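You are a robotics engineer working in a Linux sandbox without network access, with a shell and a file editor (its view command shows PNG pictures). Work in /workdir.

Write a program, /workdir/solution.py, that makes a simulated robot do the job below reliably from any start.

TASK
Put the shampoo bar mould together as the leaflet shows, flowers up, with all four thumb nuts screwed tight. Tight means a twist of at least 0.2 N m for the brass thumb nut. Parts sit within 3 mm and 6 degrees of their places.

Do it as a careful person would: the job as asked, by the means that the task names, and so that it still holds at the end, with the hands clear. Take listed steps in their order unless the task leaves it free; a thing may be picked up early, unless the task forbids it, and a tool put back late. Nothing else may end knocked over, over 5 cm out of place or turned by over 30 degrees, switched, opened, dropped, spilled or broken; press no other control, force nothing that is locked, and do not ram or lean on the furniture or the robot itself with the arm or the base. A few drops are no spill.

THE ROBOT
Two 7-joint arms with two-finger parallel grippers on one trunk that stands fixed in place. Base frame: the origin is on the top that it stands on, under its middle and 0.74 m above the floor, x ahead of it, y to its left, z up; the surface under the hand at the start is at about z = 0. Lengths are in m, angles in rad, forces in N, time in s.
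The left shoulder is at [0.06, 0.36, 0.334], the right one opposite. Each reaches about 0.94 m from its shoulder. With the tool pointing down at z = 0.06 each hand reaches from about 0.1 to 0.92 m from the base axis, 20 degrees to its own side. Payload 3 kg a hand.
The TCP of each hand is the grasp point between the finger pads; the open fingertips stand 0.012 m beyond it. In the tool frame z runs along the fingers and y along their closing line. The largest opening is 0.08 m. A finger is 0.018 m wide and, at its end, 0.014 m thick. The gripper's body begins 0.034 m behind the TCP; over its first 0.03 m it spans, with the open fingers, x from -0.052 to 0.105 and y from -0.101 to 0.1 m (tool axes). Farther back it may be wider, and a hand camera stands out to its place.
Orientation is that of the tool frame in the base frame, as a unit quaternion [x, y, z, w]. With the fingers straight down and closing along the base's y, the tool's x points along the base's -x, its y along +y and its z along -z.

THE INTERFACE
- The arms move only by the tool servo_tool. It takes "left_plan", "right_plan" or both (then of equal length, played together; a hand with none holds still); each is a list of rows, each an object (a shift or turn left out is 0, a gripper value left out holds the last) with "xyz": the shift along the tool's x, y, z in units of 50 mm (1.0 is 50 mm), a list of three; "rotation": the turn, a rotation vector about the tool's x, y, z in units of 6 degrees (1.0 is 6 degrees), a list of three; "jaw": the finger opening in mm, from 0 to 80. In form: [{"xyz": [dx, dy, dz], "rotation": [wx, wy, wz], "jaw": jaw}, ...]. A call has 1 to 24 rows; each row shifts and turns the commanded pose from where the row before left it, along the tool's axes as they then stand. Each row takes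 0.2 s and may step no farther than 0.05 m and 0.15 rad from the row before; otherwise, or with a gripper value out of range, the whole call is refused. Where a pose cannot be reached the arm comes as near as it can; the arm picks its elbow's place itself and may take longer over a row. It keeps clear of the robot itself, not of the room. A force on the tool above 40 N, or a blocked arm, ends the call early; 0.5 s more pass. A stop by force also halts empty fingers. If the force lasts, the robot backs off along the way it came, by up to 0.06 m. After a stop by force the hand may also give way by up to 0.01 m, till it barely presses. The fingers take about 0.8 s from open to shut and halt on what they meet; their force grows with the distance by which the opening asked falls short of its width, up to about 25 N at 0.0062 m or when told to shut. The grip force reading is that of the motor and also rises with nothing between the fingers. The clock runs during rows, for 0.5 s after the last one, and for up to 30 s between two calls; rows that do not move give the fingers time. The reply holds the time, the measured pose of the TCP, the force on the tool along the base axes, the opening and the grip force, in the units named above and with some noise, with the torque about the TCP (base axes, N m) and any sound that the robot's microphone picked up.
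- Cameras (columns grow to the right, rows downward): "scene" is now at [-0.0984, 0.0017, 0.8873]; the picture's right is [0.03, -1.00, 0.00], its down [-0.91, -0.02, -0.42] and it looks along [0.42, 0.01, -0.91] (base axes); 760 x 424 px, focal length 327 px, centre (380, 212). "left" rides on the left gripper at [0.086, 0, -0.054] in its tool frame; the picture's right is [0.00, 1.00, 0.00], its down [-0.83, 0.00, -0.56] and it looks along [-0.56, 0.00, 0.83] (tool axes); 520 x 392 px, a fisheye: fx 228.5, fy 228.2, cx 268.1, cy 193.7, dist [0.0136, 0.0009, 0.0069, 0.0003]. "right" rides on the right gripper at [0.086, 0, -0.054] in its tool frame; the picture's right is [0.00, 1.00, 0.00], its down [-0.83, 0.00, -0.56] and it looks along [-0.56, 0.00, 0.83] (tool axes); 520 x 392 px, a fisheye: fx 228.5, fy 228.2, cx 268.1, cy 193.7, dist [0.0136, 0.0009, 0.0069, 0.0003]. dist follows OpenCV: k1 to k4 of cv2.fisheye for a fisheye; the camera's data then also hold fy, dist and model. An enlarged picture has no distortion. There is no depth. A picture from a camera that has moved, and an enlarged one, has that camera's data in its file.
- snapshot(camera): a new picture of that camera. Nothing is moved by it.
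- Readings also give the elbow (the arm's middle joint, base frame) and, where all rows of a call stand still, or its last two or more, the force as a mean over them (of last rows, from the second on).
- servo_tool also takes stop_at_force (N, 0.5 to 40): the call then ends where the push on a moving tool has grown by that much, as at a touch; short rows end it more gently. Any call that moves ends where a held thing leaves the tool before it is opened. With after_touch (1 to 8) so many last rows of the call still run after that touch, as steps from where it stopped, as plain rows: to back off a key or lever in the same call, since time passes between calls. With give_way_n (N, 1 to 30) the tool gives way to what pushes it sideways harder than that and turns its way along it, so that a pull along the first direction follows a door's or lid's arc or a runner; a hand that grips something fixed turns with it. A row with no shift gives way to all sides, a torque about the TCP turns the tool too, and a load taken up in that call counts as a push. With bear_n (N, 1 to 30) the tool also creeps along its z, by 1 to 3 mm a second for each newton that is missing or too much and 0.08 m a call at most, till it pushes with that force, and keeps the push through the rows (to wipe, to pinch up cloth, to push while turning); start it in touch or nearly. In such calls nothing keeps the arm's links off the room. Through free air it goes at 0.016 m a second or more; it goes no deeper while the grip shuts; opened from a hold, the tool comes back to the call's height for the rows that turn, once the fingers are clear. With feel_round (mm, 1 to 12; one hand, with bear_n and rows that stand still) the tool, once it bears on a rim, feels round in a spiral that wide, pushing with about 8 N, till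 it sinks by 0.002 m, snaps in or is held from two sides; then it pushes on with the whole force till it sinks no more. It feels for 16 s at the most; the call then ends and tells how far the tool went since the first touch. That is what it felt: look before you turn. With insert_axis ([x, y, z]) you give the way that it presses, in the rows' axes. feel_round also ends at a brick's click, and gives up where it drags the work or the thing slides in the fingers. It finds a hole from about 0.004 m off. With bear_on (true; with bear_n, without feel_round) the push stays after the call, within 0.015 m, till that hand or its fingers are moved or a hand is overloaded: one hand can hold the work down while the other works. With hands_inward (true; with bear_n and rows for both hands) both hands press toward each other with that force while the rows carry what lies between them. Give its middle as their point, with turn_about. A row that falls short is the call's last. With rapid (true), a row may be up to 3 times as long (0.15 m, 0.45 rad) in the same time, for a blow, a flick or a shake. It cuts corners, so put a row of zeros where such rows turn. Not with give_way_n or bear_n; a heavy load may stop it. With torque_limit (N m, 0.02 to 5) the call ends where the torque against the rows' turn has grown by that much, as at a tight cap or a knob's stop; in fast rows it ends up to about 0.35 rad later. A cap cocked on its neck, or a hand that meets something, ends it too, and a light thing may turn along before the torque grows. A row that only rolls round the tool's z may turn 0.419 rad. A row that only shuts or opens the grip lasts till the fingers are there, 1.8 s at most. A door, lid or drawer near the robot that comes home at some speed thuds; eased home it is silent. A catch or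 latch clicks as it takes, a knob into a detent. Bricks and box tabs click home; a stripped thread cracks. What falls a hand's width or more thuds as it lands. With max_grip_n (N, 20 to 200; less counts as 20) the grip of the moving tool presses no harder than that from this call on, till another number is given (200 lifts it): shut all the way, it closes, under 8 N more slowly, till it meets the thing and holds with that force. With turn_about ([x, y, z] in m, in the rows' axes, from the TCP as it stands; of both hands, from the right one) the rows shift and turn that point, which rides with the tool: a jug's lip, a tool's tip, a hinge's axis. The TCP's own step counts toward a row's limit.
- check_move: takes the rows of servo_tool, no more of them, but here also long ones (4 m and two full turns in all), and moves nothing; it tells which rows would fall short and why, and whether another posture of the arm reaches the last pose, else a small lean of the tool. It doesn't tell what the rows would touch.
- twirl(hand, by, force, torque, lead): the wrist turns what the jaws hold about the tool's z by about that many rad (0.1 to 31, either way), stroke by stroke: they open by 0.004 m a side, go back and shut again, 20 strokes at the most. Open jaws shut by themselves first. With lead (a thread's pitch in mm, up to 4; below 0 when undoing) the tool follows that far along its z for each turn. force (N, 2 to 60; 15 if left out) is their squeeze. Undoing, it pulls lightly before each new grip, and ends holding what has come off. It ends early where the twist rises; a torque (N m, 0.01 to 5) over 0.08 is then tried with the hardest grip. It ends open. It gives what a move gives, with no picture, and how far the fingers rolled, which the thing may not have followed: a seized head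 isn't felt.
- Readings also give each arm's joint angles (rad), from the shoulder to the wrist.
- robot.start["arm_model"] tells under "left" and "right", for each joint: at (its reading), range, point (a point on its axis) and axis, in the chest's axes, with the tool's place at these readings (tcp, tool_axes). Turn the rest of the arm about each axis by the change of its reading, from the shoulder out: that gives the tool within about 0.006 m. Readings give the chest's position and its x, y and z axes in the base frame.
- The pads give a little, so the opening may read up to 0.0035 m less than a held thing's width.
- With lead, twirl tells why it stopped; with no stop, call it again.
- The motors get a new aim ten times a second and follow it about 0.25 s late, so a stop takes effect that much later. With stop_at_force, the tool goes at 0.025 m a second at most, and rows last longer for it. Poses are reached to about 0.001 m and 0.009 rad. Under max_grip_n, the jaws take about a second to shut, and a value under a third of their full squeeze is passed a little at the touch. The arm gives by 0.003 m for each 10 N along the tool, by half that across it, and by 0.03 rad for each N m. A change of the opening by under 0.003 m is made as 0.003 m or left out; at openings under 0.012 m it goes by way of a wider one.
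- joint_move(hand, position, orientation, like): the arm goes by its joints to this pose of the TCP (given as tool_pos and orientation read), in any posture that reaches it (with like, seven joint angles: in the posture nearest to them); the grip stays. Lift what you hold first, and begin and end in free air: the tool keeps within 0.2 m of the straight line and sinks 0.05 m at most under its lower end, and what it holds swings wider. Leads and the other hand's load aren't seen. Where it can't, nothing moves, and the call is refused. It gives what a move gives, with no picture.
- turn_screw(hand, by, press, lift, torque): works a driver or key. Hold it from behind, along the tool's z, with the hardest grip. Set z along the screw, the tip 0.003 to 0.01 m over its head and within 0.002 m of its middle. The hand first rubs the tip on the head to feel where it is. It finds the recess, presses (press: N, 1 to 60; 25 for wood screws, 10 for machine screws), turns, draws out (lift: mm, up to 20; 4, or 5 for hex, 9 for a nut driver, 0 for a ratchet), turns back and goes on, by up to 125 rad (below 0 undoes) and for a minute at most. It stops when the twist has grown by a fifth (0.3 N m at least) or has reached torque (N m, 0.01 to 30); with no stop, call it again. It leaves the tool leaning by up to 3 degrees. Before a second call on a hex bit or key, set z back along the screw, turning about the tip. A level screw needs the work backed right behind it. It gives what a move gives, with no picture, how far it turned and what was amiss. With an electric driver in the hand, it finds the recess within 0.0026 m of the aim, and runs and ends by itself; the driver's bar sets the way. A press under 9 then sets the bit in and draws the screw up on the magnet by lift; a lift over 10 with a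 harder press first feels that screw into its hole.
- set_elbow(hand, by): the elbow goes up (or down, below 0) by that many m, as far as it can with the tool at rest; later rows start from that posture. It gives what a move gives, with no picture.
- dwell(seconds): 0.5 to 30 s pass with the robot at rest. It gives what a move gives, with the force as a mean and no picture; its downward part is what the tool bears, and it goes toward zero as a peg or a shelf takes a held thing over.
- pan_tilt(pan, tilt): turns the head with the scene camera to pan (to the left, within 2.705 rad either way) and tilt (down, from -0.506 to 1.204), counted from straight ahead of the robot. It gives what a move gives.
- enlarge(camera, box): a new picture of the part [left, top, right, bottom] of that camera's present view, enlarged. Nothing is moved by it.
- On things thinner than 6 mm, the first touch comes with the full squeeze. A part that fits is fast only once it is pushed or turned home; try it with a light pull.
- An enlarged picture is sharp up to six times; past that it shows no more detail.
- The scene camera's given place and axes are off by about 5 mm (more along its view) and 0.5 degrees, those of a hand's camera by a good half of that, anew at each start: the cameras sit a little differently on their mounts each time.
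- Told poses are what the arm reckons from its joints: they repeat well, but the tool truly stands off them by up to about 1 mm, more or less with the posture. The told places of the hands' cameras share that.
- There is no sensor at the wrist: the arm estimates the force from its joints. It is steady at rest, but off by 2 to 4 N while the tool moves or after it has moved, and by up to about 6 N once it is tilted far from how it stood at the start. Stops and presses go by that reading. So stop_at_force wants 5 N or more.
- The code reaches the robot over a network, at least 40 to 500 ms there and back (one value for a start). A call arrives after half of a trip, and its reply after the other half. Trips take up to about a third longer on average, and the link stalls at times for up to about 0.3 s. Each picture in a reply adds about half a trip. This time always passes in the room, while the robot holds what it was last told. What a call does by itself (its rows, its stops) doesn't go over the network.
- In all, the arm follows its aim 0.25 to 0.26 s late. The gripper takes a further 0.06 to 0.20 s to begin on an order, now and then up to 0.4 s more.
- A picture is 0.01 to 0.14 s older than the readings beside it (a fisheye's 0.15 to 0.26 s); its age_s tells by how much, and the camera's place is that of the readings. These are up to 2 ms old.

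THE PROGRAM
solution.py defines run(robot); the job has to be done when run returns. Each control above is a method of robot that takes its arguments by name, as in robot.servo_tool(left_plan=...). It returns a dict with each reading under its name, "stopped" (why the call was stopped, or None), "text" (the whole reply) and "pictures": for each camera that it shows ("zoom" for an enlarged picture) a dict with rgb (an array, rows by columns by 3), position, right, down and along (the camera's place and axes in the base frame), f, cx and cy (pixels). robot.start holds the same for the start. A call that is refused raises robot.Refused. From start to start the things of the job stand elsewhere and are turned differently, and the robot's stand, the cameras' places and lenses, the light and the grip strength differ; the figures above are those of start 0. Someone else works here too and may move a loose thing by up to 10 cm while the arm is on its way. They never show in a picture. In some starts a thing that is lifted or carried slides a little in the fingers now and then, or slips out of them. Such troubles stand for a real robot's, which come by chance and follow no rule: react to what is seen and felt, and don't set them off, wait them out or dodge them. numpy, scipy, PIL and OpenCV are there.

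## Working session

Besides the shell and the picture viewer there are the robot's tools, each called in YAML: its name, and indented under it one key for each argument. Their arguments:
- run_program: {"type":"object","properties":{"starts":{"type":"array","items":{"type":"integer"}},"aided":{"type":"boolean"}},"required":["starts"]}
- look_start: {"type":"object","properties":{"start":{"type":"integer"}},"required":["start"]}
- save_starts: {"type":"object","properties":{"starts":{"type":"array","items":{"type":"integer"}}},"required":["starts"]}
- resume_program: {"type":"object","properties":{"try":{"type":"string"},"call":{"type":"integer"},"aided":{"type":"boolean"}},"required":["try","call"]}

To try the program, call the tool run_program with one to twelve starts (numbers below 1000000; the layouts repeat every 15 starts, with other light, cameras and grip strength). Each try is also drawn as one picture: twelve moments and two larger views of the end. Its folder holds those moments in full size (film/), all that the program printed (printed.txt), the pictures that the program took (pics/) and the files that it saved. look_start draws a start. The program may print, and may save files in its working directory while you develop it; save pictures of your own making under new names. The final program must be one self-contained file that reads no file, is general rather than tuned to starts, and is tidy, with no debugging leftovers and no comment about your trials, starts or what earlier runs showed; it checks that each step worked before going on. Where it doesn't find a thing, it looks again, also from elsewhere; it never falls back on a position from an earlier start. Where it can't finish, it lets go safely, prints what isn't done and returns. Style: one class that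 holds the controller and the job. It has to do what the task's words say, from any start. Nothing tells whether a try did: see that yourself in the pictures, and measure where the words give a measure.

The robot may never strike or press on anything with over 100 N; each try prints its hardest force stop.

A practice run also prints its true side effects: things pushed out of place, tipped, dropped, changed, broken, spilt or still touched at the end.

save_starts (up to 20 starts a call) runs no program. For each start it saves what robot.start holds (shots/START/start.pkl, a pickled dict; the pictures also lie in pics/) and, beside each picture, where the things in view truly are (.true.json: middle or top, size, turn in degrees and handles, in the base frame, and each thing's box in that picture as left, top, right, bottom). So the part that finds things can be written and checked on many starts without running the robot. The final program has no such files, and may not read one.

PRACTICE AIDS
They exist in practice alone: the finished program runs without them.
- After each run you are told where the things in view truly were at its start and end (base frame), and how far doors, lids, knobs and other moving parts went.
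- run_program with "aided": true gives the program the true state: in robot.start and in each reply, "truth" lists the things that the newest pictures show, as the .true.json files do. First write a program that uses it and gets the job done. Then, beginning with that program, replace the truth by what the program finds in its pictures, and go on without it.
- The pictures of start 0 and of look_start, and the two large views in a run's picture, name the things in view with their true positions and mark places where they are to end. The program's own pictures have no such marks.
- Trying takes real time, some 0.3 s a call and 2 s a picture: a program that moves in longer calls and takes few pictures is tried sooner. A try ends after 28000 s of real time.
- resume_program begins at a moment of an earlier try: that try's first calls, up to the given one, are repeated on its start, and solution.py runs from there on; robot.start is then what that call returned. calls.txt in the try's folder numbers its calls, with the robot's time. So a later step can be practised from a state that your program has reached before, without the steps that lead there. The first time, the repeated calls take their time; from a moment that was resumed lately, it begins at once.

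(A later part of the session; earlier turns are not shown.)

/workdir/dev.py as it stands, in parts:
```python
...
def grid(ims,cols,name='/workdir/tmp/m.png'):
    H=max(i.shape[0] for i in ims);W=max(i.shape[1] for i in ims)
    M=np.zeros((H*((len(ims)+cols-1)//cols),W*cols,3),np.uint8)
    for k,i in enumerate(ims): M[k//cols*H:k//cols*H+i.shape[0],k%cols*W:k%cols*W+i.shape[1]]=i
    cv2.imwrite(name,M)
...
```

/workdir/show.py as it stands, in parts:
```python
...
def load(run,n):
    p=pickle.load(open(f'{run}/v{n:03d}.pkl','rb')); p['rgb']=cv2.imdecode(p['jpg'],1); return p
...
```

```bash
cd /workdir && cat src/m_job.py
```

```text
# ---------------------------------------------------------------- the controller and the job

TRAVEL_HEIGHT = 0.21
HOVER = 0.06
TIGHT = 0.35
ATTEMPTS = 4


class MouldAssembler:
    """Moves the arms, keeps track of the parts and does the leaflet's steps in their order.

    A step that goes wrong raises RuntimeError; the hand then lets go, the bench is surveyed
    anew and the step is planned again from what is seen.
    """

    def __init__(self, robot):
        self.robot, self.reading = robot, robot.start
        self.arms = {hand: make_arm(robot.start, hand) for hand in HANDS}
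        self.working = None
        self.held = None
        self.room = None
        self.base = None
        self.loose = []
        self.filled = []
        self.refused = []

    # ------------------------------------------------------------ moving

    def call(self, control, **arguments):
        try:
            reply = getattr(self.robot, control)(**arguments)
        except self.robot.Refused as refusal:
            raise RuntimeError(f"{control} was refused: {refusal}") from refusal
        if "left_tool_pos" in reply:
            self.reading = reply
        return reply

    def tool(self, hand):
        turn = Rotation.from_quat(self.reading[hand + "_orientation"]).as_matrix()
        return pose_of(turn.T, self.reading[hand + "_tool_pos"])

    def opening(self, hand):
        return self.reading[hand + "_grip_width"]

    def angles(self, hand):
        return np.array(self.reading[hand + "_joint angles"])

    def slide(self, hand, target, step=0.04, rest=0, jaw=None, **options):
        """Move in a straight line, then stand for some rows. Tells whether nothing stopped it.

        The rows count from the pose last commanded, so that the servo's errors don't add up.
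        """
        arm = self.arms[hand]
        start, move = arm.aim, inverse(arm.aim) @ target
        shift, turn = move[:3, 3], Rotation.from_matrix(move[:3, :3]).as_rotvec()
        count = min(int(max(np.linalg.norm(shift) / step, np.linalg.norm(turn) / 0.12)) + 1, 24 - rest)
        rows = [{"xyz": (Rotation.from_rotvec(-turn * index / count).apply(shift)
                         / count / 0.05).tolist(), "rotation": (turn / count / (6 * DEG)).tolist()}
                for index in range(count)] + [{"xyz": [0, 0, 0]} for _ in range(rest)]
        if jaw is not None:
            rows[0]["jaw"] = float(min(jaw, WIDE_OPEN) / MM)
        stopped = self.call("servo_tool", **{hand + "_plan": rows}, **options)["stopped"]
        if stopped:
            done = (inverse(start) @ self.tool(hand))[:3, 3] @ shift / (shift @ shift + 1e-12)
            target = nudged(start, done * np.r_[shift, turn], start[:3, :3], start[:3, 3])
        arrived = np.linalg.norm((self.tool(hand) - target)[:3, 3]) < 5 * MM
        arm.aim = target if arrived else self.tool(hand)
        return arrived and not stopped

    def reach(self, hand, target, **options):
        """Slide to a pose that has to be reached."""
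        if not self.slide(hand, target, **options):
            self.refused.append((hand, target))
            raise RuntimeError("the hand was held up on its way")

    def set_jaws(self, hand, opening):
        self.call("servo_tool", **{hand + "_plan": [{"jaw": float(min(opening, WIDE_OPEN) / MM)}]})

    def overhead(self, hand, tool):
        """A pose at travelling height over this one, moved away from the shoulder if need be."""
        arm = self.arms[hand]
        outward = unit((tool[:3, 3] - arm.points[1]) * [1, 1, 0])
        rise = max(TRAVEL_HEIGHT - tool[2, 3], 0) * UP
        poses = (shifted(tool, rise + out * outward) for out in (0, 0.02, 0.04, 0.07, 0.1, -0.03))
        return next((pose for pose in poses if posture(arm, pose) is not None), None)

    def swing(self, hand, target):
        """Go by the joints through free air, by way of the bench's middle where that is clearer."""
        arm, obstacles = self.arms[hand], self.obstacles(hand)
        load = joined([PALM, fingers(self.opening(hand))]
                      + ([placed(SHAPES[self.held.kind].boxes, self.held.pose)] if self.held else []))
        start, end = self.angles(hand), posture(arm, target)
        if end is None:
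            raise RuntimeError("a pose is out of reach")
        middle = posture(arm, frame([0.33, 0, 0.3], -arm.side * 50 * DEG) @ DOWNWARD)
        middle[6] = (start[6] + end[6]) / 2

        def room(route):
            return min(gap(placed(load, forward(arm, angles)[0]), obstacles)
                       for first, last in zip([start] + route, route)
                       for angles in np.linspace(first, last, 10)[1:-1])

        for angles in max([[end], [middle, end]], key=room):
            pose = target if angles is end else forward(arm, angles)[0]
            reply = self.call("joint_move", hand=hand, position=pose[:3, 3].tolist(),
                              orientation=Rotation.from_matrix(pose[:3, :3]).as_quat().tolist(),
                              like=angles.tolist())
            arm.aim = self.tool(hand) if reply["stopped"] else pose
            if reply["stopped"]:
                raise RuntimeError("the arm was held up on its way")

    def rise(self, hand):
        aim = self.arms[hand].aim
        if aim[2, 3] < TRAVEL_HEIGHT - 0.02:
            above = self.overhead(hand, aim)
            self.reach(hand, shifted(aim, 0.08 * UP) if above is None else above, step=0.045)

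    def park(self, hand):
        if np.linalg.norm((self.tool(hand) - self.arms[hand].rest)[:3, 3]) > 0.02:
            self.rise(hand)
            self.swing(hand, self.arms[hand].rest)

    def travel(self, hand, target):
        """Bring the hand over the target at travelling height, with the other arm out of the way."""
        above = self.overhead(hand, target)
        if above is None:
            raise RuntimeError("a pose is out of reach")
        self.park(other(hand))
        self.working = hand
        self.rise(hand)
        self.swing(hand, above)

    # ------------------------------------------------------------ what is where

    def mould(self):
        """The base and what is fitted to it, as (shape, pose on the base)."""
        return [(SHAPES["base"], np.eye(4))] + [(SHAPES[seat.kind], seat.pose) for seat in self.filled]

    def mould_boxes(self):
        if self.base is None:
            return joined([])
        return joined(placed(form.boxes, self.base @ at) for form, at in self.mould())

    def loose_boxes(self, without=None):
        return joined(placed(SHAPES[part.kind].boxes, part.pose)
                      for part in self.loose if part is not without)

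    def held_boxes(self, tool):
        return placed(SHAPES[self.held.kind].boxes, tool @ self.held.pose) if self.held else joined([])

    def obstacles(self, hand, without=None):
        """What stands in this hand's way once the other arm is parked; the bench is left out."""
        idle = self.arms[other(hand)]
        return joined([HEAD_POST, idle.pedestal, limbs(idle, posture(idle, idle.rest)),
                       self.mould_boxes(), self.loose_boxes(without)]
                      + ([self.room.fixtures] if self.room else []))

    # ------------------------------------------------------------ looking

    def look(self, hand, at=None):
        """A view from a hand's camera, enlarged round some boxes if they are given."""
        arm = self.arms[hand]
        if at is None:
            view = make_view(self.call("snapshot", camera=hand)["pictures"][hand])
        else:
            lens = changed(arm.lens, pose=self.tool(hand) @ arm.camera)
            view = self.enlarge(hand, lens, corners(at).reshape(-1, 3))
        view.tool = self.tool(hand)
        view.tool[:3, :3] = view.pose[:3, :3] @ arm.camera[:3, :3].T
        view.pose = view.tool @ arm.camera @ arm.mount
        view.screens = placed(joined([fingers(self.opening(hand)), PALM[:2]]), view.tool, MM)
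        return view

    def enlarge(self, camera, lens, points):
        pixels = project(lens, points)
        low = np.clip(pixels.min(0), 0, lens.size - 40)
        high = np.clip(pixels.max(0), low + 40, lens.size)
        box = [int(value) for value in (*low, *high)]
        return make_view(self.call("enlarge", camera=camera, box=box)["pictures"]["zoom"])

    def calibrate(self, hand):
        """Learn how the hand's camera sits on its mount from views of the base at several turns."""
        arm, views = self.arms[hand], []
        arm.mount = np.eye(4)
        offset = (self.base[:3, 3] - arm.points[1]) * [1, 1, 0]
        place = arm.points[1] * [1, 1, 0] + unit(offset) * max(np.linalg.norm(offset), 0.34)
        for turn in (-130, -40, 50):
            yaw = np.arctan2(offset[1], offset[0]) + arm.side * turn * DEG
            self.travel(hand, frame(place + TRAVEL_HEIGHT * UP, yaw) @ DOWNWARD)
            views.append(self.look(hand, placed(SHAPES["base"].boxes, self.base, 0.02)))
        screens = [self.loose_boxes()]
        rough = fit(views, self.mould(), self.base, spread(8, 0.5, 0.2, 2), screens)
        found = fit_mount(views, self.mould(), on_mat(rough.pose), screens)
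        if found.agreement < 0.7 or found.support < 0.5:
            raise RuntimeError("the base isn't seen as it should be")
        arm.mount, self.base = found.mount, found.pose

    def measure_base(self, view, doubt):
        found = fit([view], self.mould(), on_mat(self.base), spread(doubt, 0.5, 0.1, doubt / 4),
                    [self.loose_boxes(), self.held_boxes(view.tool)], rough=doubt > 1)
        if found.support < 0.5:
            raise RuntimeError("the base isn't where it was")
        self.base = found.pose

    def measure_loose(self, view, part):
        """Correct the pose of a part that lies about. Tells whether it was seen there."""
        found = fit([view], [(SHAPES[part.kind], np.eye(4))], part.pose, spread(4, 0.4, 0.4, 2),
                    [self.loose_boxes(part), self.mould_boxes(), self.room.holders])
        if found.support > 0.5 and found.amount > 10:
            part.pose = found.pose
        return found.support > 0.5 and found.amount > 10

    def measure_held(self, view):
        """Find how the part now sits between the fingers."""
        doubt = np.array([3 * MM, 0.4 * MM, 2 * MM, 0.4 * DEG, 2 * DEG, 0.4 * DEG])
        found = fit([view], [(SHAPES[self.held.kind], np.eye(4))], view.tool @ self.held.pose,
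                    doubt, [self.mould_boxes()], view.tool[:3, :3])
        if found.support < 0.4:
            raise RuntimeError(f"the {self.held.kind} isn't seen in the hand")
        self.held.pose = inverse(view.tool) @ found.pose

    # ------------------------------------------------------------ planning

    def hand_room(self, tool, opening, obstacles):
        """The least distance between the hand and the obstacles; below 0 if it meets the bench."""
        boxes = joined([placed(fingers(opening), tool), placed(PALM, tool, 1.5 * MM)])
        return gap(boxes, obstacles, 0.008) if gap(boxes, self.room.bench, 0.002) > MM else -1.0

    def approach(self, hand, tool, way, kind, obstacles):
        """How the hand can come to a pose and leave it along a way, and at what cost, or None."""
        arm, width = self.arms[hand], SHAPES[kind].size[1]
        openings = [max(width + 2 * play * MM, 12 * MM) for play in (2.5, 4.5, 7)]
        near = joined([obstacles, arm.pedestal])
        if self.hand_room(tool, openings[0], near) < 0.7 * MM or any(
                hand == tried and np.abs(tool - pose)[:3, :3].max() < 0.2
                and np.abs(tool - pose)[:3, 3].max() < 0.01 for tried, pose in self.refused):
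            return None
        hover = shifted(tool, HOVER * way)
        postures = [posture(arm, tool)]
        above = None if postures[0] is None else self.overhead(hand, hover)
        if above is None:
            return None
        postures += [posture(arm, hover), posture(arm, above)]
        if postures[1] is None:
            return None
        room, opening = max((min(self.hand_room(tool, opening, near), (opening - width) / 2), opening)
                            for opening in openings)
        elbow_room = min(gap(joined([limbs(arm, angles), placed(PALM[-2:], pose)]), obstacles, 0.05)
                         for angles, pose in zip(postures, (tool, hover, above)))
        if min(elbow_room, self.hand_room(shifted(tool, 0.02 * way), opening, near),
               self.hand_room(hover, opening + 8 * MM, near),
               self.hand_room(above, opening, near)) < 0.7 * MM:
            return None
        _, _, swivel, bend, twist, _, _ = postures[0]
        strain = abs(swivel) + abs(twist) + 2 * max(bend - 2.85, 1.1 - bend, 0)
        return Record(tool=tool, way=way, opening=opening, hover=hover,
                      cost=0.6 * (7 - room / MM) + 0.12 * (50 - elbow_room / MM) + strain)

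    def pick_up(self, hand, part, grip, obstacles):
        pinch = apply(part.pose, grip.pose[:3, 3])
        tool = nudged(part.pose @ grip.pose, np.r_[0, 0, 0, grip.roll, 0, 0], part.pose[:3, :3], pinch)
        on_base = np.all(np.abs(apply(inverse(self.base), pinch)[:2]) < SHAPES["base"].size[:2] / 2)
        return self.approach(hand, tool, UP if on_base else -tool[:3, 2], part.kind, obstacles)

    def set_down(self, hand, kind, goal, hold, obstacles, drop=0.0):
        """The approach that brings a part to the goal, given the tool's pose in the part."""
        for height in np.arange(0, drop + 0.1 * MM, 0.5 * MM):
            tool = shifted(goal @ hold, height * UP)
            if gap(placed(fingers(SHAPES[kind].size[1] + 5 * MM), tool), obstacles, 2 * MM) > MM:
                found = self.approach(hand, tool, UP, kind, obstacles)
                return found and changed(found, height=height, cost=found.cost + height / MM / 3)
        return None

    def picks(self, part, ways):
        """The hands and grips that can take the part, the plainest grip first."""
        obstacles = {hand: self.obstacles(hand, part) for hand in HANDS}
        for grip, hand in itertools.product(ways, HANDS):
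            pick = self.pick_up(hand, part, grip, obstacles[hand])
            if pick:
                yield Record(hand=hand, part=part, grip=grip, pick=pick, obstacles=obstacles[hand],
                             cost=grip.cost + pick.cost + 0.5 * (hand != self.working))

    def plan(self, picks, goals, drop=0.0):
        """The best of the picks for taking their part to one of the goal poses, or None."""
        best = None
        for start in picks:
            if best and start.grip.cost >= best.cost:
                break
            for goal in goals:
                put = (not best or start.cost < best.cost) and self.set_down(
                    start.hand, start.part.kind, goal, start.grip.pose, start.obstacles, drop)
                if put and (not best or start.cost + put.cost < best.cost):
                    best = changed(start, put=put, goal=goal, cost=start.cost + put.cost)
        return best

    def plan_fitting(self, part, seat):
        nut = seat.kind == "thumb nut"
        goals = [self.base @ seat.pose @ frame(yaw=turn * DEG)
                 for turn in range(0, 360, 90 if nut else 180)]
        ways = [grip for grip in grips(part.kind)
                if abs(grip.offset) < 45 * MM and not (nut and grip.pitch)]
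        return self.plan(self.picks(part, ways), goals, seat.drop)

    def plan_staging(self, part, picks, seat):
        """A move that sets the part down on a free spot, from where it can be fitted."""
        form, taken = SHAPES[part.kind], self.obstacles("left", part)
        spots = [frame(place, turn * DEG) for place in self.room.spots for turn in (0, 45, 90, 135)]
        rooms = [(gap(placed(form.boxes, spot), taken, 0.06), spot) for spot in spots
                 if picks and self.room.carries(placed(form.boxes, spot))]
        for room, spot in sorted(rooms, key=lambda pair: 0.05 * abs(pair[1][1, 3]) - pair[0])[:20]:
            plan = room > 0.02 and self.plan(picks, [spot, spot @ frame(yaw=np.pi)])
            if plan:
                lying, part.pose = part.pose, spot
                onward, part.pose = self.plan_fitting(part, seat), lying
                if onward:
                    return plan
        return None

    # ------------------------------------------------------------ handling

    def holding(self, hand):
        width = SHAPES[self.held.kind].size[1]
        return max(width - 4.5 * MM, 0.5 * MM) < self.opening(hand) < width + 2 * MM

    def check_grip(self, hand):
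        if not self.holding(hand):
            raise RuntimeError(f"the {self.held.kind} isn't in the fingers")

    def take(self, plan):
        """Look at the part from close by, grip it and lift it."""
        hand, part, pick = plan.hand, plan.part, plan.pick
        self.travel(hand, pick.hover)
        self.reach(hand, pick.hover, jaw=pick.opening + 8 * MM, rest=1)
        view = self.look(hand, placed(SHAPES[part.kind].boxes, part.pose, 0.025))
        if not self.measure_loose(view, part):
            raise RuntimeError(f"the {part.kind} isn't where it was")
        pick = self.pick_up(hand, part, plan.grip, self.obstacles(hand, part))
        if not pick:
            raise RuntimeError(f"there is no room to grip the {part.kind}")
        near = shifted(pick.tool, 0.025 * pick.way)
        self.reach(hand, near, step=0.015, jaw=pick.opening)
        self.reach(hand, pick.tool, step=0.005, stop_at_force=8)
        self.loose = [lying for lying in self.loose if lying is not part]
        self.held = Record(kind=part.kind, hand=hand, pose=inverse(plan.grip.pose))
        self.set_jaws(hand, 0)
        self.check_grip(hand)
        self.reach(hand, shifted(pick.tool, 0.015 * pick.way), step=0.005, stop_at_force=15)
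        self.reach(hand, pick.hover)
        self.check_grip(hand)

    def release(self, hand, opening):
        self.set_jaws(hand, opening)
        self.held = None
        self.reach(hand, shifted(self.arms[hand].aim, HOVER * UP), step=0.025, rest=1)

    def stage(self, plan):
        """Set the part down on the free spot that the plan names."""
        hand, kind = plan.hand, plan.part.kind
        self.travel(hand, plan.put.hover)
        self.reach(hand, shifted(plan.put.tool, 0.04 * UP), rest=1)
        self.check_grip(hand)
        self.measure_held(self.look(hand))
        tool = plan.goal @ inverse(self.held.pose)
        self.reach(hand, shifted(tool, 0.012 * UP), step=0.02)
        self.slide(hand, shifted(tool, -0.5 * MM * UP), step=0.004, stop_at_force=6)
        self.release(hand, plan.put.opening)
        self.loose.append(Record(kind=kind, pose=plan.goal))

    def aim_at(self, hand, seat, goal, doubt):
        """Look at the base and the held part. Gives the approach that takes the part home."""
        self.check_grip(hand)
        view = self.look(hand)
        self.measure_base(view, doubt)
        self.measure_held(view)
        put = self.set_down(hand, seat.kind, self.base @ goal, inverse(self.held.pose),
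                            self.obstacles(hand), seat.drop)
        if not put:
            raise RuntimeError(f"the {seat.kind} can't be fitted as it is held")
        return changed(put, ready=shifted(put.tool, (seat.entry - put.height + 7 * MM) * UP))

    def line_up(self, hand, seat, goal, put):
        """Hold the part just over its guides, looking again until it needs no correction."""
        for _ in range(3):
            self.reach(hand, put.ready, rest=1)
            put = self.aim_at(hand, seat, goal, 1)
            if apart(put.ready, self.arms[hand].aim, 0.1) < 2.5 * MM:
                break
        self.reach(hand, shifted(put.ready, -3 * MM * UP))
        return put

    def insert(self, plan, seat):
        """Lower the part into its seat, let go and check that it sits there."""
        hand, goal = plan.hand, inverse(self.base) @ plan.goal
        self.travel(hand, shifted(plan.put.tool, seat.entry * UP))
        put = self.aim_at(hand, seat, goal, 4)
        for _ in range(4):
            put = self.line_up(hand, seat, goal, put)
            home = put.tool if put.height else shifted(put.tool, -MM * UP)
            self.slide(hand, home, step=0.005, stop_at_force=9)
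            put = self.aim_at(hand, seat, goal, 1)
            if apart(put.tool @ self.held.pose, self.tool(hand) @ self.held.pose, 0.08) < 2.5 * MM:
                break
            self.slide(hand, shifted(self.arms[hand].aim, (put.ready - self.tool(hand))[2, 3] * UP),
                       step=0.01)
        else:
            raise RuntimeError(f"the {seat.kind} doesn't go in")
        self.release(hand, put.opening)
        view = self.look(hand)
        self.measure_base(view, 1)
        found = fit([view], [(SHAPES[seat.kind], np.eye(4))], self.base @ seat.pose,
                    spread(1.5, 3, 2, 1), [self.mould_boxes()])
        self.filled.append(seat)

    def screw_on(self, plan, seat):
        hand, goal = plan.hand, inverse(self.base) @ plan.goal
        self.travel(hand, shifted(plan.put.tool, seat.entry * UP))
        put = self.line_up(hand, seat, goal, self.aim_at(hand, seat, goal, 4))
        self.slide(hand, put.tool, step=0.002, stop_at_force=5)
        for _ in range(6):
            reply = self.call("twirl", hand=hand, by=31, force=15, torque=TIGHT, lead=1)
            self.arms[hand].aim = self.tool(hand)
            self.look(hand)
            if reply["stopped"] or self.tool(hand)[2, 3] < put.tool[2, 3] - 0.002:
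                break
        self.release(hand, put.opening)
        self.measure_base(self.look(hand), 2)
        self.filled.append(seat)

    # ------------------------------------------------------------ the job

    def fill(self, seat):
        """Fit a part to the seat, or make a move that prepares for it."""
        parts = [part for part in self.loose if part.kind == seat.kind]
        plans = [plan for plan in (self.plan_fitting(part, seat) for part in parts) if plan]
        if plans:
            plan = min(plans, key=lambda plan: plan.cost)
            self.take(plan)
            (self.screw_on if seat.kind == "thumb nut" else self.insert)(plan, seat)
            return
        for part in parts:
            picks = sorted(self.picks(part, grips(part.kind)), key=lambda pick: pick.cost)[:12]
            plan = self.plan_staging(part, picks, seat)
            if plan:
                self.take(plan)
                self.stage(plan)
                return
        raise RuntimeError(f"no {seat.kind} is found that can be taken")

    def recover(self, seat):
        """Set down what is still in the fingers, clear the hand and survey the bench anew."""
        hand = self.working
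        if self.held and self.holding(hand):
            self.rise(hand)
            part = Record(kind=self.held.kind, pose=np.eye(4))
            pick = Record(hand=hand, part=part, cost=0, obstacles=self.obstacles(hand),
                          grip=Record(pose=inverse(self.held.pose), cost=0))
            plan = self.plan_staging(part, [pick], seat)
            if plan:
                self.stage(plan)
        if self.held:
            self.release(hand, max(self.opening(hand), SHAPES[self.held.kind].size[1]) + 8 * MM)
        self.park(hand)
        self.survey()

    def work(self):
        for hand in HANDS:
            self.park(hand)
        self.survey()
        for hand in HANDS:
            self.calibrate(hand)
        for seat in SEATS:
            for _ in range(ATTEMPTS):
                try:
                    self.fill(seat)
                except RuntimeError:
                    self.recover(seat)
                if any(seat is done for done in self.filled):
                    break
            else:
                return
        self.park(self.working)


def run(robot):
    MouldAssembler(robot).work()
```

```bash
cd /workdir && cat t12.py t10.py plantest.py show.py dev.py tmp/collect.py; ls runs; ls runs/014_start106
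```

```text
from show import *
import sys
C=pickle.load(open('tmp/colours.pkl','rb'))
st=pickle.load(open('shots/0/start.pkl','rb'))
arms={h:make_arm(st,h) for h in HANDS}
robot=[HEAD_POST]+[limbs(a,posture(a,a.rest)) for a in arms.values()]+[a.pedestal for a in arms.values()]
for run in sorted(glob.glob('runs/014_*')):
    if sys.argv[1:] and run[-3:] not in sys.argv[1:]: continue
    T=time.time()
    views=[make_view(load(run,n)) for n in range(2,6)]
    G=C[run]['G']
    for v in views: v.pose=inverse(G)@v.pose
    true=[(k,inverse(G)@p) for k,p in C[run]['fits']]
    s=make_sight(views); mat=find_mat(s)
    print(run[-3:],'mat',six(mat.pose)[[0,1,3]],mat.half*2000, np.exp(mat_colour(views)[2])-4, C[run]['mat'])
    for kind in PAINT:
        if kind=='leaflet': continue
        n=sum(k==kind for k,_ in true)
        f=find_things(s,kind,n+3,mat,robot); o=[]
        for r in f:
            d=min(np.linalg.norm((r.pose-p)[:2,3]) for k,p in true if k==kind)*1000
            o.append('%s%.0f:%.2f/%.0f/%.2f%s'%('' if d<4 else '*',d,r.support,r.amount,r.paint,' t%.0f'%(tilt_of(r.pose)/DEG) if tilt_of(r.pose)>0.04 else ''))
        print('   %-13s'%kind,' '.join(o))
    print('   %.1fs'%(time.time()-T))
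from show import *
NAMES = {"mould base": "base", "brass thumb nut": "thumb nut"}
data={}
out={}
for run in sorted(glob.glob('runs/014_*')):
    ps=[load(run,n) for n in range(1,6)]; views=[make_view(p) for p in ps[1:]]
    truth={}
    for p in ps:
        for t in p['truth']: truth[(t['name'],tuple(t['centre']))]=t
    parts=[(NAMES.get(t['name'],t['name']),frame([*t['centre'][:2],t['foot_top_z'][0]],t['yaw']*DEG),t) for t in truth.values()]
    def col(pts):
        o=[]
        for v in views:
            px=project(v,pts); k=in_sight(v,px)&np.all((px>0)&(px<v.size-1),1)
            if k.any(): o.append(read(v.rgb,px[k][None])[0])
        return np.vstack(o) if o else np.zeros((0,3))
    fits=[]
    G=fit(views,[(SHAPES[k],T) for k,T,t in parts],np.eye(4),spread(12,0.5,0.3,0.5)).pose
    print('G',six(G),end=' ')
    parts=[(k,G@T,t) for k,T,t in parts]
    for k,T,t in parts:
        r=fit(views,[(SHAPES[k],np.eye(4))],T,spread(3,0.5,0.3,1),[placed(SHAPES[k2].boxes,T2) for k2,T2,_ in parts if T2 is not T])
        fits.append((k,r))
    d=np.array([(r.pose-T)[:2,3] for (k,r),(_,T,_) in zip(fits,parts)])*1000
    print(run[-3:],len(parts),'bias',np.median(d,0),'maxdev',np.abs(d-np.median(d,0)).max(0),'sup',' '.join('%.2f'%r.support for k,r in fits))
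    ld=[T for k,T,t in parts if k=='long divider'][0]; s=ld[:3,3]*[1,1,0]-[0.493,0.11,0]
    g=np.random.default_rng(0)
    matp=np.c_[g.uniform(0.22,0.5,800),g.uniform(-0.27,0.49,800),np.full(800,0.008)]+s
    allb=joined([placed(SHAPES[k].boxes,T,0.006) for k,T,t in parts]); matp=matp[~hidden(matp,views[0].pose[:3,3],allb)&((matp[:,0]>0.3)|(matp[:,1]<0.15))]; mc=col(matp); mat=np.median(mc,0)
    sm={'mat':mc,'table':col(np.c_[g.uniform(0.1,0.18,200),g.uniform(-0.2,-0.05,200),np.zeros(200)]+s*[1,0,0]),'table2':col(np.c_[g.uniform(0.3,0.6,200),g.uniform(0.54,0.6,200),np.zeros(200)]+s),
        'table3':col(np.c_[g.uniform(0.27,0.42,200),g.uniform(-0.45,-0.32,200),np.zeros(200)]+s),
        'leaflet':col(np.c_[np.full(100,0.538),g.uniform(-0.09,0.3,100),np.full(100,0.016)]+s)}
    for k,r in fits:
        sz=SHAPES[k].size; f=0.6 if k!='thumb nut' else 0.65
        pts=np.c_[g.uniform(-.5,.5,60)*sz[0]*f,g.uniform(-.5,.5,60)*sz[1]*0.5,np.full(60,sz[2])]
        if r.support>0.4: sm[k]=np.vstack([sm.get(k,np.zeros((0,3))),col(apply(r.pose,pts))])
    out[run]=dict(mat=mat,sm=sm,fits=[(k,r.pose) for k,r in fits],truth=[t for _,_,t in parts],G=G)
pickle.dump(out,open('tmp/colours.pkl','wb'))
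def feat(c): c=np.log(c+4); return np.stack([c[...,0]-c[...,1],c[...,2]-c[...,1],c[...,1]],-1)
print('mat',[tuple(o['mat'].round().astype(int).tolist()) for o in out.values()])
for k in list(out.values())[0]['sm']:
    m=np.array([np.median(feat(o['sm'][k]),0)-feat(o['mat']) for o in out.values() if k in o['sm']])
    w=np.array([(np.percentile(feat(o['sm'][k]),84,0)-np.percentile(feat(o['sm'][k]),16,0))/2 for o in out.values() if k in o['sm']])
    print('%-14s'%k,m.mean(0),'min',m.min(0),'max',m.max(0),'within',w.mean(0))
# offline: plan the whole job from the true layout
import sys,os,json,time,pickle
os.chdir('/workdir/tmp')
src=''.join(open(f).read() for f in sorted(__import__('glob').glob('/workdir/src/[a-z]_*.py')))
exec(compile(src,'main','exec'))
for n in sys.argv[1:]:
    st=pickle.load(open(f'/workdir/shots/{n}/start.pkl','rb'))
    truth=json.load(open(f'/workdir/shots/{n}/pics/000_scene.true.json'))['things']
    job=Job(Record(start=st)); job.call=lambda *a,**k:{'truth':truth}
    job.survey(); out=[]; T=time.time()
    for seat in SEATS:
        for k in range(3):
            parts=[p for p in job.loose if p.kind==seat.kind]
            plans=[p for p in (job.plan_fitting(p,seat) for p in parts) if p]
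            if plans:
                plan=min(plans,key=lambda p:p.cost); job.loose=[p for p in job.loose if p is not plan.part]; job.filled.append(seat); tag=''
            else:
                plan=next(filter(None,(job.plan_staging(p,sorted(job.picks(p, grips(p.kind)), key=lambda pick: pick.cost)[:12],seat) for p in parts)),None)
                if not plan: out.append('NONE '+seat.kind+str([six(p.pose)[:2] for p in parts])); job.filled.append(seat); break
                tag='STAGE%s->%s'%(six(plan.part.pose)[:2].round(),six(plan.goal)[:2].round()); plan.part.pose=plan.goal
            job.working=plan.hand; g=plan.grip
            out.append('%s%s%s%s%s:%.1f'%(tag,plan.hand[0],'o%.0f'%(g.offset/MM) if g.offset else '','p%.0f'%(g.pitch/DEG) if g.pitch else '','r%.0f'%(g.roll/DEG) if g.roll else '',plan.cost))
            if not tag: break
    print(n,' '.join(out),'%.1fs'%(time.time()-T))
# show.py run fitnumbers... : draws fits
from dev import *
import sys
def load(run,n):
    p=pickle.load(open(f'{run}/v{n:03d}.pkl','rb')); p['rgb']=cv2.imdecode(p['jpg'],1); return p
def getfit(run,k):
    f=pickle.load(open(run+'/fits.pkl','rb'))[k]
    views=[]
    for n,pose,sc in f['views']:
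        v=make_view(load(run,n)); v.tool=v.pose.copy(); v.pose=pose; v.screens=sc; views.append(v)
    return f,views,[(SHAPES[k],a) for k,a in f['members']]
if __name__=='__main__':
    run=glob.glob('/workdir/runs/%03d_*'%int(sys.argv[1]))[0]; ims=[]
    for a in sys.argv[2:]:
        im=None
        for k in a.split('+'):
            f,views,mem=getfit(run,int(k))
            im=draw(views[0],[(s,f['result']@at) for s,at in mem],f['screens'],scale=float(os.environ.get('S',1.5)),img=im)
        ims.append(im)
    grid(ims,int(os.environ.get('C',2)))
import glob,pickle,json,os,time
import numpy as np
np.set_printoptions(precision=2,suppress=True,linewidth=200)
src=''.join(open(f).read() for f in sorted(glob.glob('/workdir/src/[a-x]_*.py')))
exec(compile(src,'main','exec'))
def draw(view,members,screens=(),scale=1,g=1.4,img=None):
    im=(255*(np.clip(view.rgb,0,255)/255.)**(1/g)).astype(np.uint8)[...,::-1] if img is None else img
    im=cv2.resize(im,None,fx=scale,fy=scale,interpolation=cv2.INTER_CUBIC) if img is None else im
    e=visible_edges(view,members,joined(screens)); off,sure=nearest_edges(view,e,2.5)
    for p,o,s in zip(e.pixels,off,sure):
        c=(0,255,0) if (abs(o)<1.2 and s>0.4) else (255,0,255)
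        cv2.circle(im,tuple(((p+.5)*scale-.5).round().astype(int).tolist()),0 if scale<2 else 1,c,-1)
    return im
def grid(ims,cols,name='/workdir/tmp/m.png'):
    H=max(i.shape[0] for i in ims);W=max(i.shape[1] for i in ims)
    M=np.zeros((H*((len(ims)+cols-1)//cols),W*cols,3),np.uint8)
    for k,i in enumerate(ims): M[k//cols*H:k//cols*H+i.shape[0],k%cols*W:k%cols*W+i.shape[1]]=i
    cv2.imwrite(name,M)
def six(T): return np.r_[T[:3,3]*1000,np.degrees(Rotation.from_matrix(T[:3,:3]).as_euler('ZYX'))]

class Job(Logged):
    def survey(self):
        truth = self.call("snapshot", camera="scene")["truth"]
        self.loose = []
        for t in truth:
            kind = NAMES.get(t["name"], t["name"])
            if kind not in SHAPES: continue
            pose = frame([*t["centre"][:2], t["foot_top_z"][0]], t["yaw"] * DEG)
            if kind == "base":
                self.base = pose; self.base[2, 3] = 0.0082
            else:
                self.loose.append(Record(kind=kind, pose=pose))
        for seat in self.filled:
            at = (self.base @ seat.pose)[:3, 3]
            self.loose = [p for p in self.loose if not (p.kind == seat.kind and np.linalg.norm(p.pose[:3, 3] - at) < 0.005)]
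        if self.room is None:
            d = next(p for p in self.loose if p.kind == "long divider")
            s = frame((d.pose[:3, 3] - [0.493, 0.11, 0]) * [1, 1, 0])
            mat = placed(blocks([(200, 520, -290, 510, 0, 8.2)]), s)
            leaflet = placed(blocks([(0, 305, -215, 215, -20, 0)]), s @ frame([0.529, 0.11, 0], 0, -60 * DEG))
            holders = joined(placed(blocks([(-45, 45, -10, 10, 0, 10)]), p.pose) for p in self.loose if "divider" in p.kind)
            def carries(boxes):
                c = apply(inverse(s), corners(boxes).reshape(-1, 3))
                return c[:, 0].min() > 0.205 and c[:, 0].max() < 0.5 and c[:, 1].min() > -0.285 and c[:, 1].max() < 0.5
            self.room = Record(bench=joined([mat, blocks([(-500, 1000, -1000, 1000, -50, 0)])]), holders=holders,
                               fixtures=joined([leaflet, holders, blocks([(-500, 1000, -600, -535, 0, 1000)])]), carries=carries,
                               spots=[apply(s, [x, y, 0.0082]) for x in np.arange(0.23, 0.5, 0.04) for y in np.arange(-0.26, 0.5, 0.04)])

def run(robot):
    job = Job(robot)
    for h in HANDS: job.park(h)
    job.call("pan_tilt", pan=0.0, tilt=1.15)
    view = make_view(job.call("snapshot", camera="scene")["pictures"]["scene"])
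    for x in ((-20, 330), (290, 640)):
        for y in ((-560, 70), (30, 660)):
            job.enlarge("scene", view, corners(blocks([(*x, *y, 0, 0)])).reshape(-1, 3))
    truth = COUNT.truth
    for h in HANDS: job.look(h)
    job.survey()
    odd = [t for t in COUNT.truth if t["tilt"] >= 4 and NAMES.get(t["name"], t["name"]) in SHAPES]
    for t in odd[:2]:
        for h, yaw in itertools.product(("left", "right") if t["centre"][1] > 0 else ("right", "left"), (t["yaw"], t["yaw"] + 180)):
            T = frame([*t["centre"][:2], 0.1], yaw * DEG) @ DOWNWARD
            if job.approach(h, T, UP, "thumb nut", job.obstacles(h)):
                try:
                    job.travel(h, T); job.reach(h, T, jaw=0.05, rest=1); job.look(h); job.look(h, blocks([[1000 * c + s * 110 for c in t["centre"] for s in (-1, 1)]]) * np.r_[1,1,1,1,1,0.1,np.ones(9)])
                except RuntimeError as e: print(e)
                break
002_start1
003_start0
004_start12
005_start12
007_start12
008_start12
009_start12
010_start12
011_start1
012_start1
012_start16
012_start31
013_start0
013_start1
013_start13
013_start16
013_start2
013_start3
013_start5
013_start9
014_start106
014_start107
014_start108
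014_start109
014_start111
014_start112
014_start113
014_start114
014_start115
014_start116
014_start117
014_start119
calls.txt
film
film.png
log.txt
pics
printed.txt
solution.py
v001.pkl
v002.pkl
v003.pkl
v004.pkl
v005.pkl
v006.pkl
v007.pkl
```

View /workdir/start0/pics/000_scene.png

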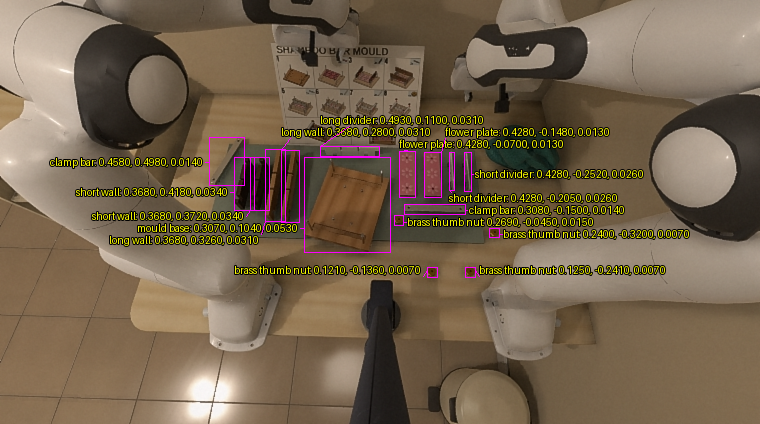

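```bash
cd /workdir && cat > t13.py <<'E'
from show import *
import sys
run=glob.glob('runs/014_*'+sys.argv[1])[0]
ims=[]
for n in map(int,sys.argv[2:]):
    p=load(run,n); print(p['rgb'].shape,p['f'])
    ims.append((255*(p['rgb']/255.)**(1/1.3)).astype(np.uint8)[...,::-1])
grid(ims,2)
E
python t13.py 108 5 4 3 2; python t12.py 108 119
```

```text
(424, 760, 3) 1160.5
(424, 760, 3) 1166.4
(424, 760, 3) 1007.1
(424, 760, 3) 1016.0
108 mat [367. 110.  90.] [796. 318.] 80.812546 [75.23 77.99 65.28]
   base          0:0.89/655/0.93 *118:0.32/512/0.49 t4 *116:0.12/914/0.63 *95:0.17/577/0.48
   flower plate  0:0.94/133/1.00 0:0.96/134/1.00 *58:0.30/246/0.77 *59:0.43/229/0.78 *79:0.22/205/0.55
   short wall    0:0.76/349/0.78 0:0.67/343/0.75 *26:0.16/360/0.73 *79:0.37/277/0.39 *28:0.27/367/0.68
   long wall     0:0.82/435/0.97 0:0.89/359/0.97 *140:0.33/439/0.97 *256:0.43/441/0.93 t7 *227:0.26/333/0.84 t4
   thumb nut     0:0.77/47/0.91 0:0.76/48/0.91 0:0.71/92/0.91 1:0.76/10/0.85 *5:0.35/77/0.72 t47 *8:0.25/49/0.56 *9:0.38/29/0.56
   clamp bar     *347:0.52/286/0.99 *354:0.33/227/1.00 1:0.76/335/0.97 *442:0.12/38/0.99 0:0.74/472/0.87
   long divider  *610:0.20/69/0.86 *743:0.06/20/0.88 *568:0.13/21/0.91 *693:0.27/21/0.98
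   short divider *145:0.54/311/0.93 *881:0.24/73/0.97 *399:0.00/0/0.99 *453:0.01/14/0.98 *10:0.67/159/1.00
   4.8s
119 mat [367. 115.   0.] [318. 806.] 78.721275 [76.22 74.82 61.81]
   base          0:0.94/638/0.97 *91:0.27/663/0.73 *111:0.34/562/0.52 *116:0.24/761/0.53
   flower plate  0:0.98/133/1.00 0:0.98/134/1.00 *59:0.29/247/0.78 *59:0.45/229/0.78 *77:0.21/207/0.55
   short wall    0:0.84/336/0.76 0:0.87/341/0.75 *32:0.34/368/0.68 *79:0.33/339/0.43 *79:0.43/279/0.40
   long wall     1:0.91/422/0.97 0:0.91/416/0.97 *235:0.65/261/0.97 *108:0.66/178/0.96 *145:0.42/382/0.85
   thumb nut     2:0.88/46/0.89 t20 0:0.79/49/0.87 3:0.00/0/0.88 0:0.87/97/0.89 *6:0.38/46/0.51 t24 3:0.81/46/0.89 t26 *353:0.28/96/0.24
   clamp bar     0:0.98/156/0.98 *407:0.51/273/0.98 *337:0.35/220/1.00 *446:0.00/0/0.99 *351:0.00/0/0.98
   long divider  *605:0.48/101/0.93 *346:0.62/144/0.99 *332:0.68/135/0.16 *567:0.20/21/0.95
   short divider *881:0.38/101/0.97 *5:0.76/159/1.00 *399:0.00/0/0.99 *203:0.75/102/0.98 *450:0.05/17/0.98
   5.1s
```

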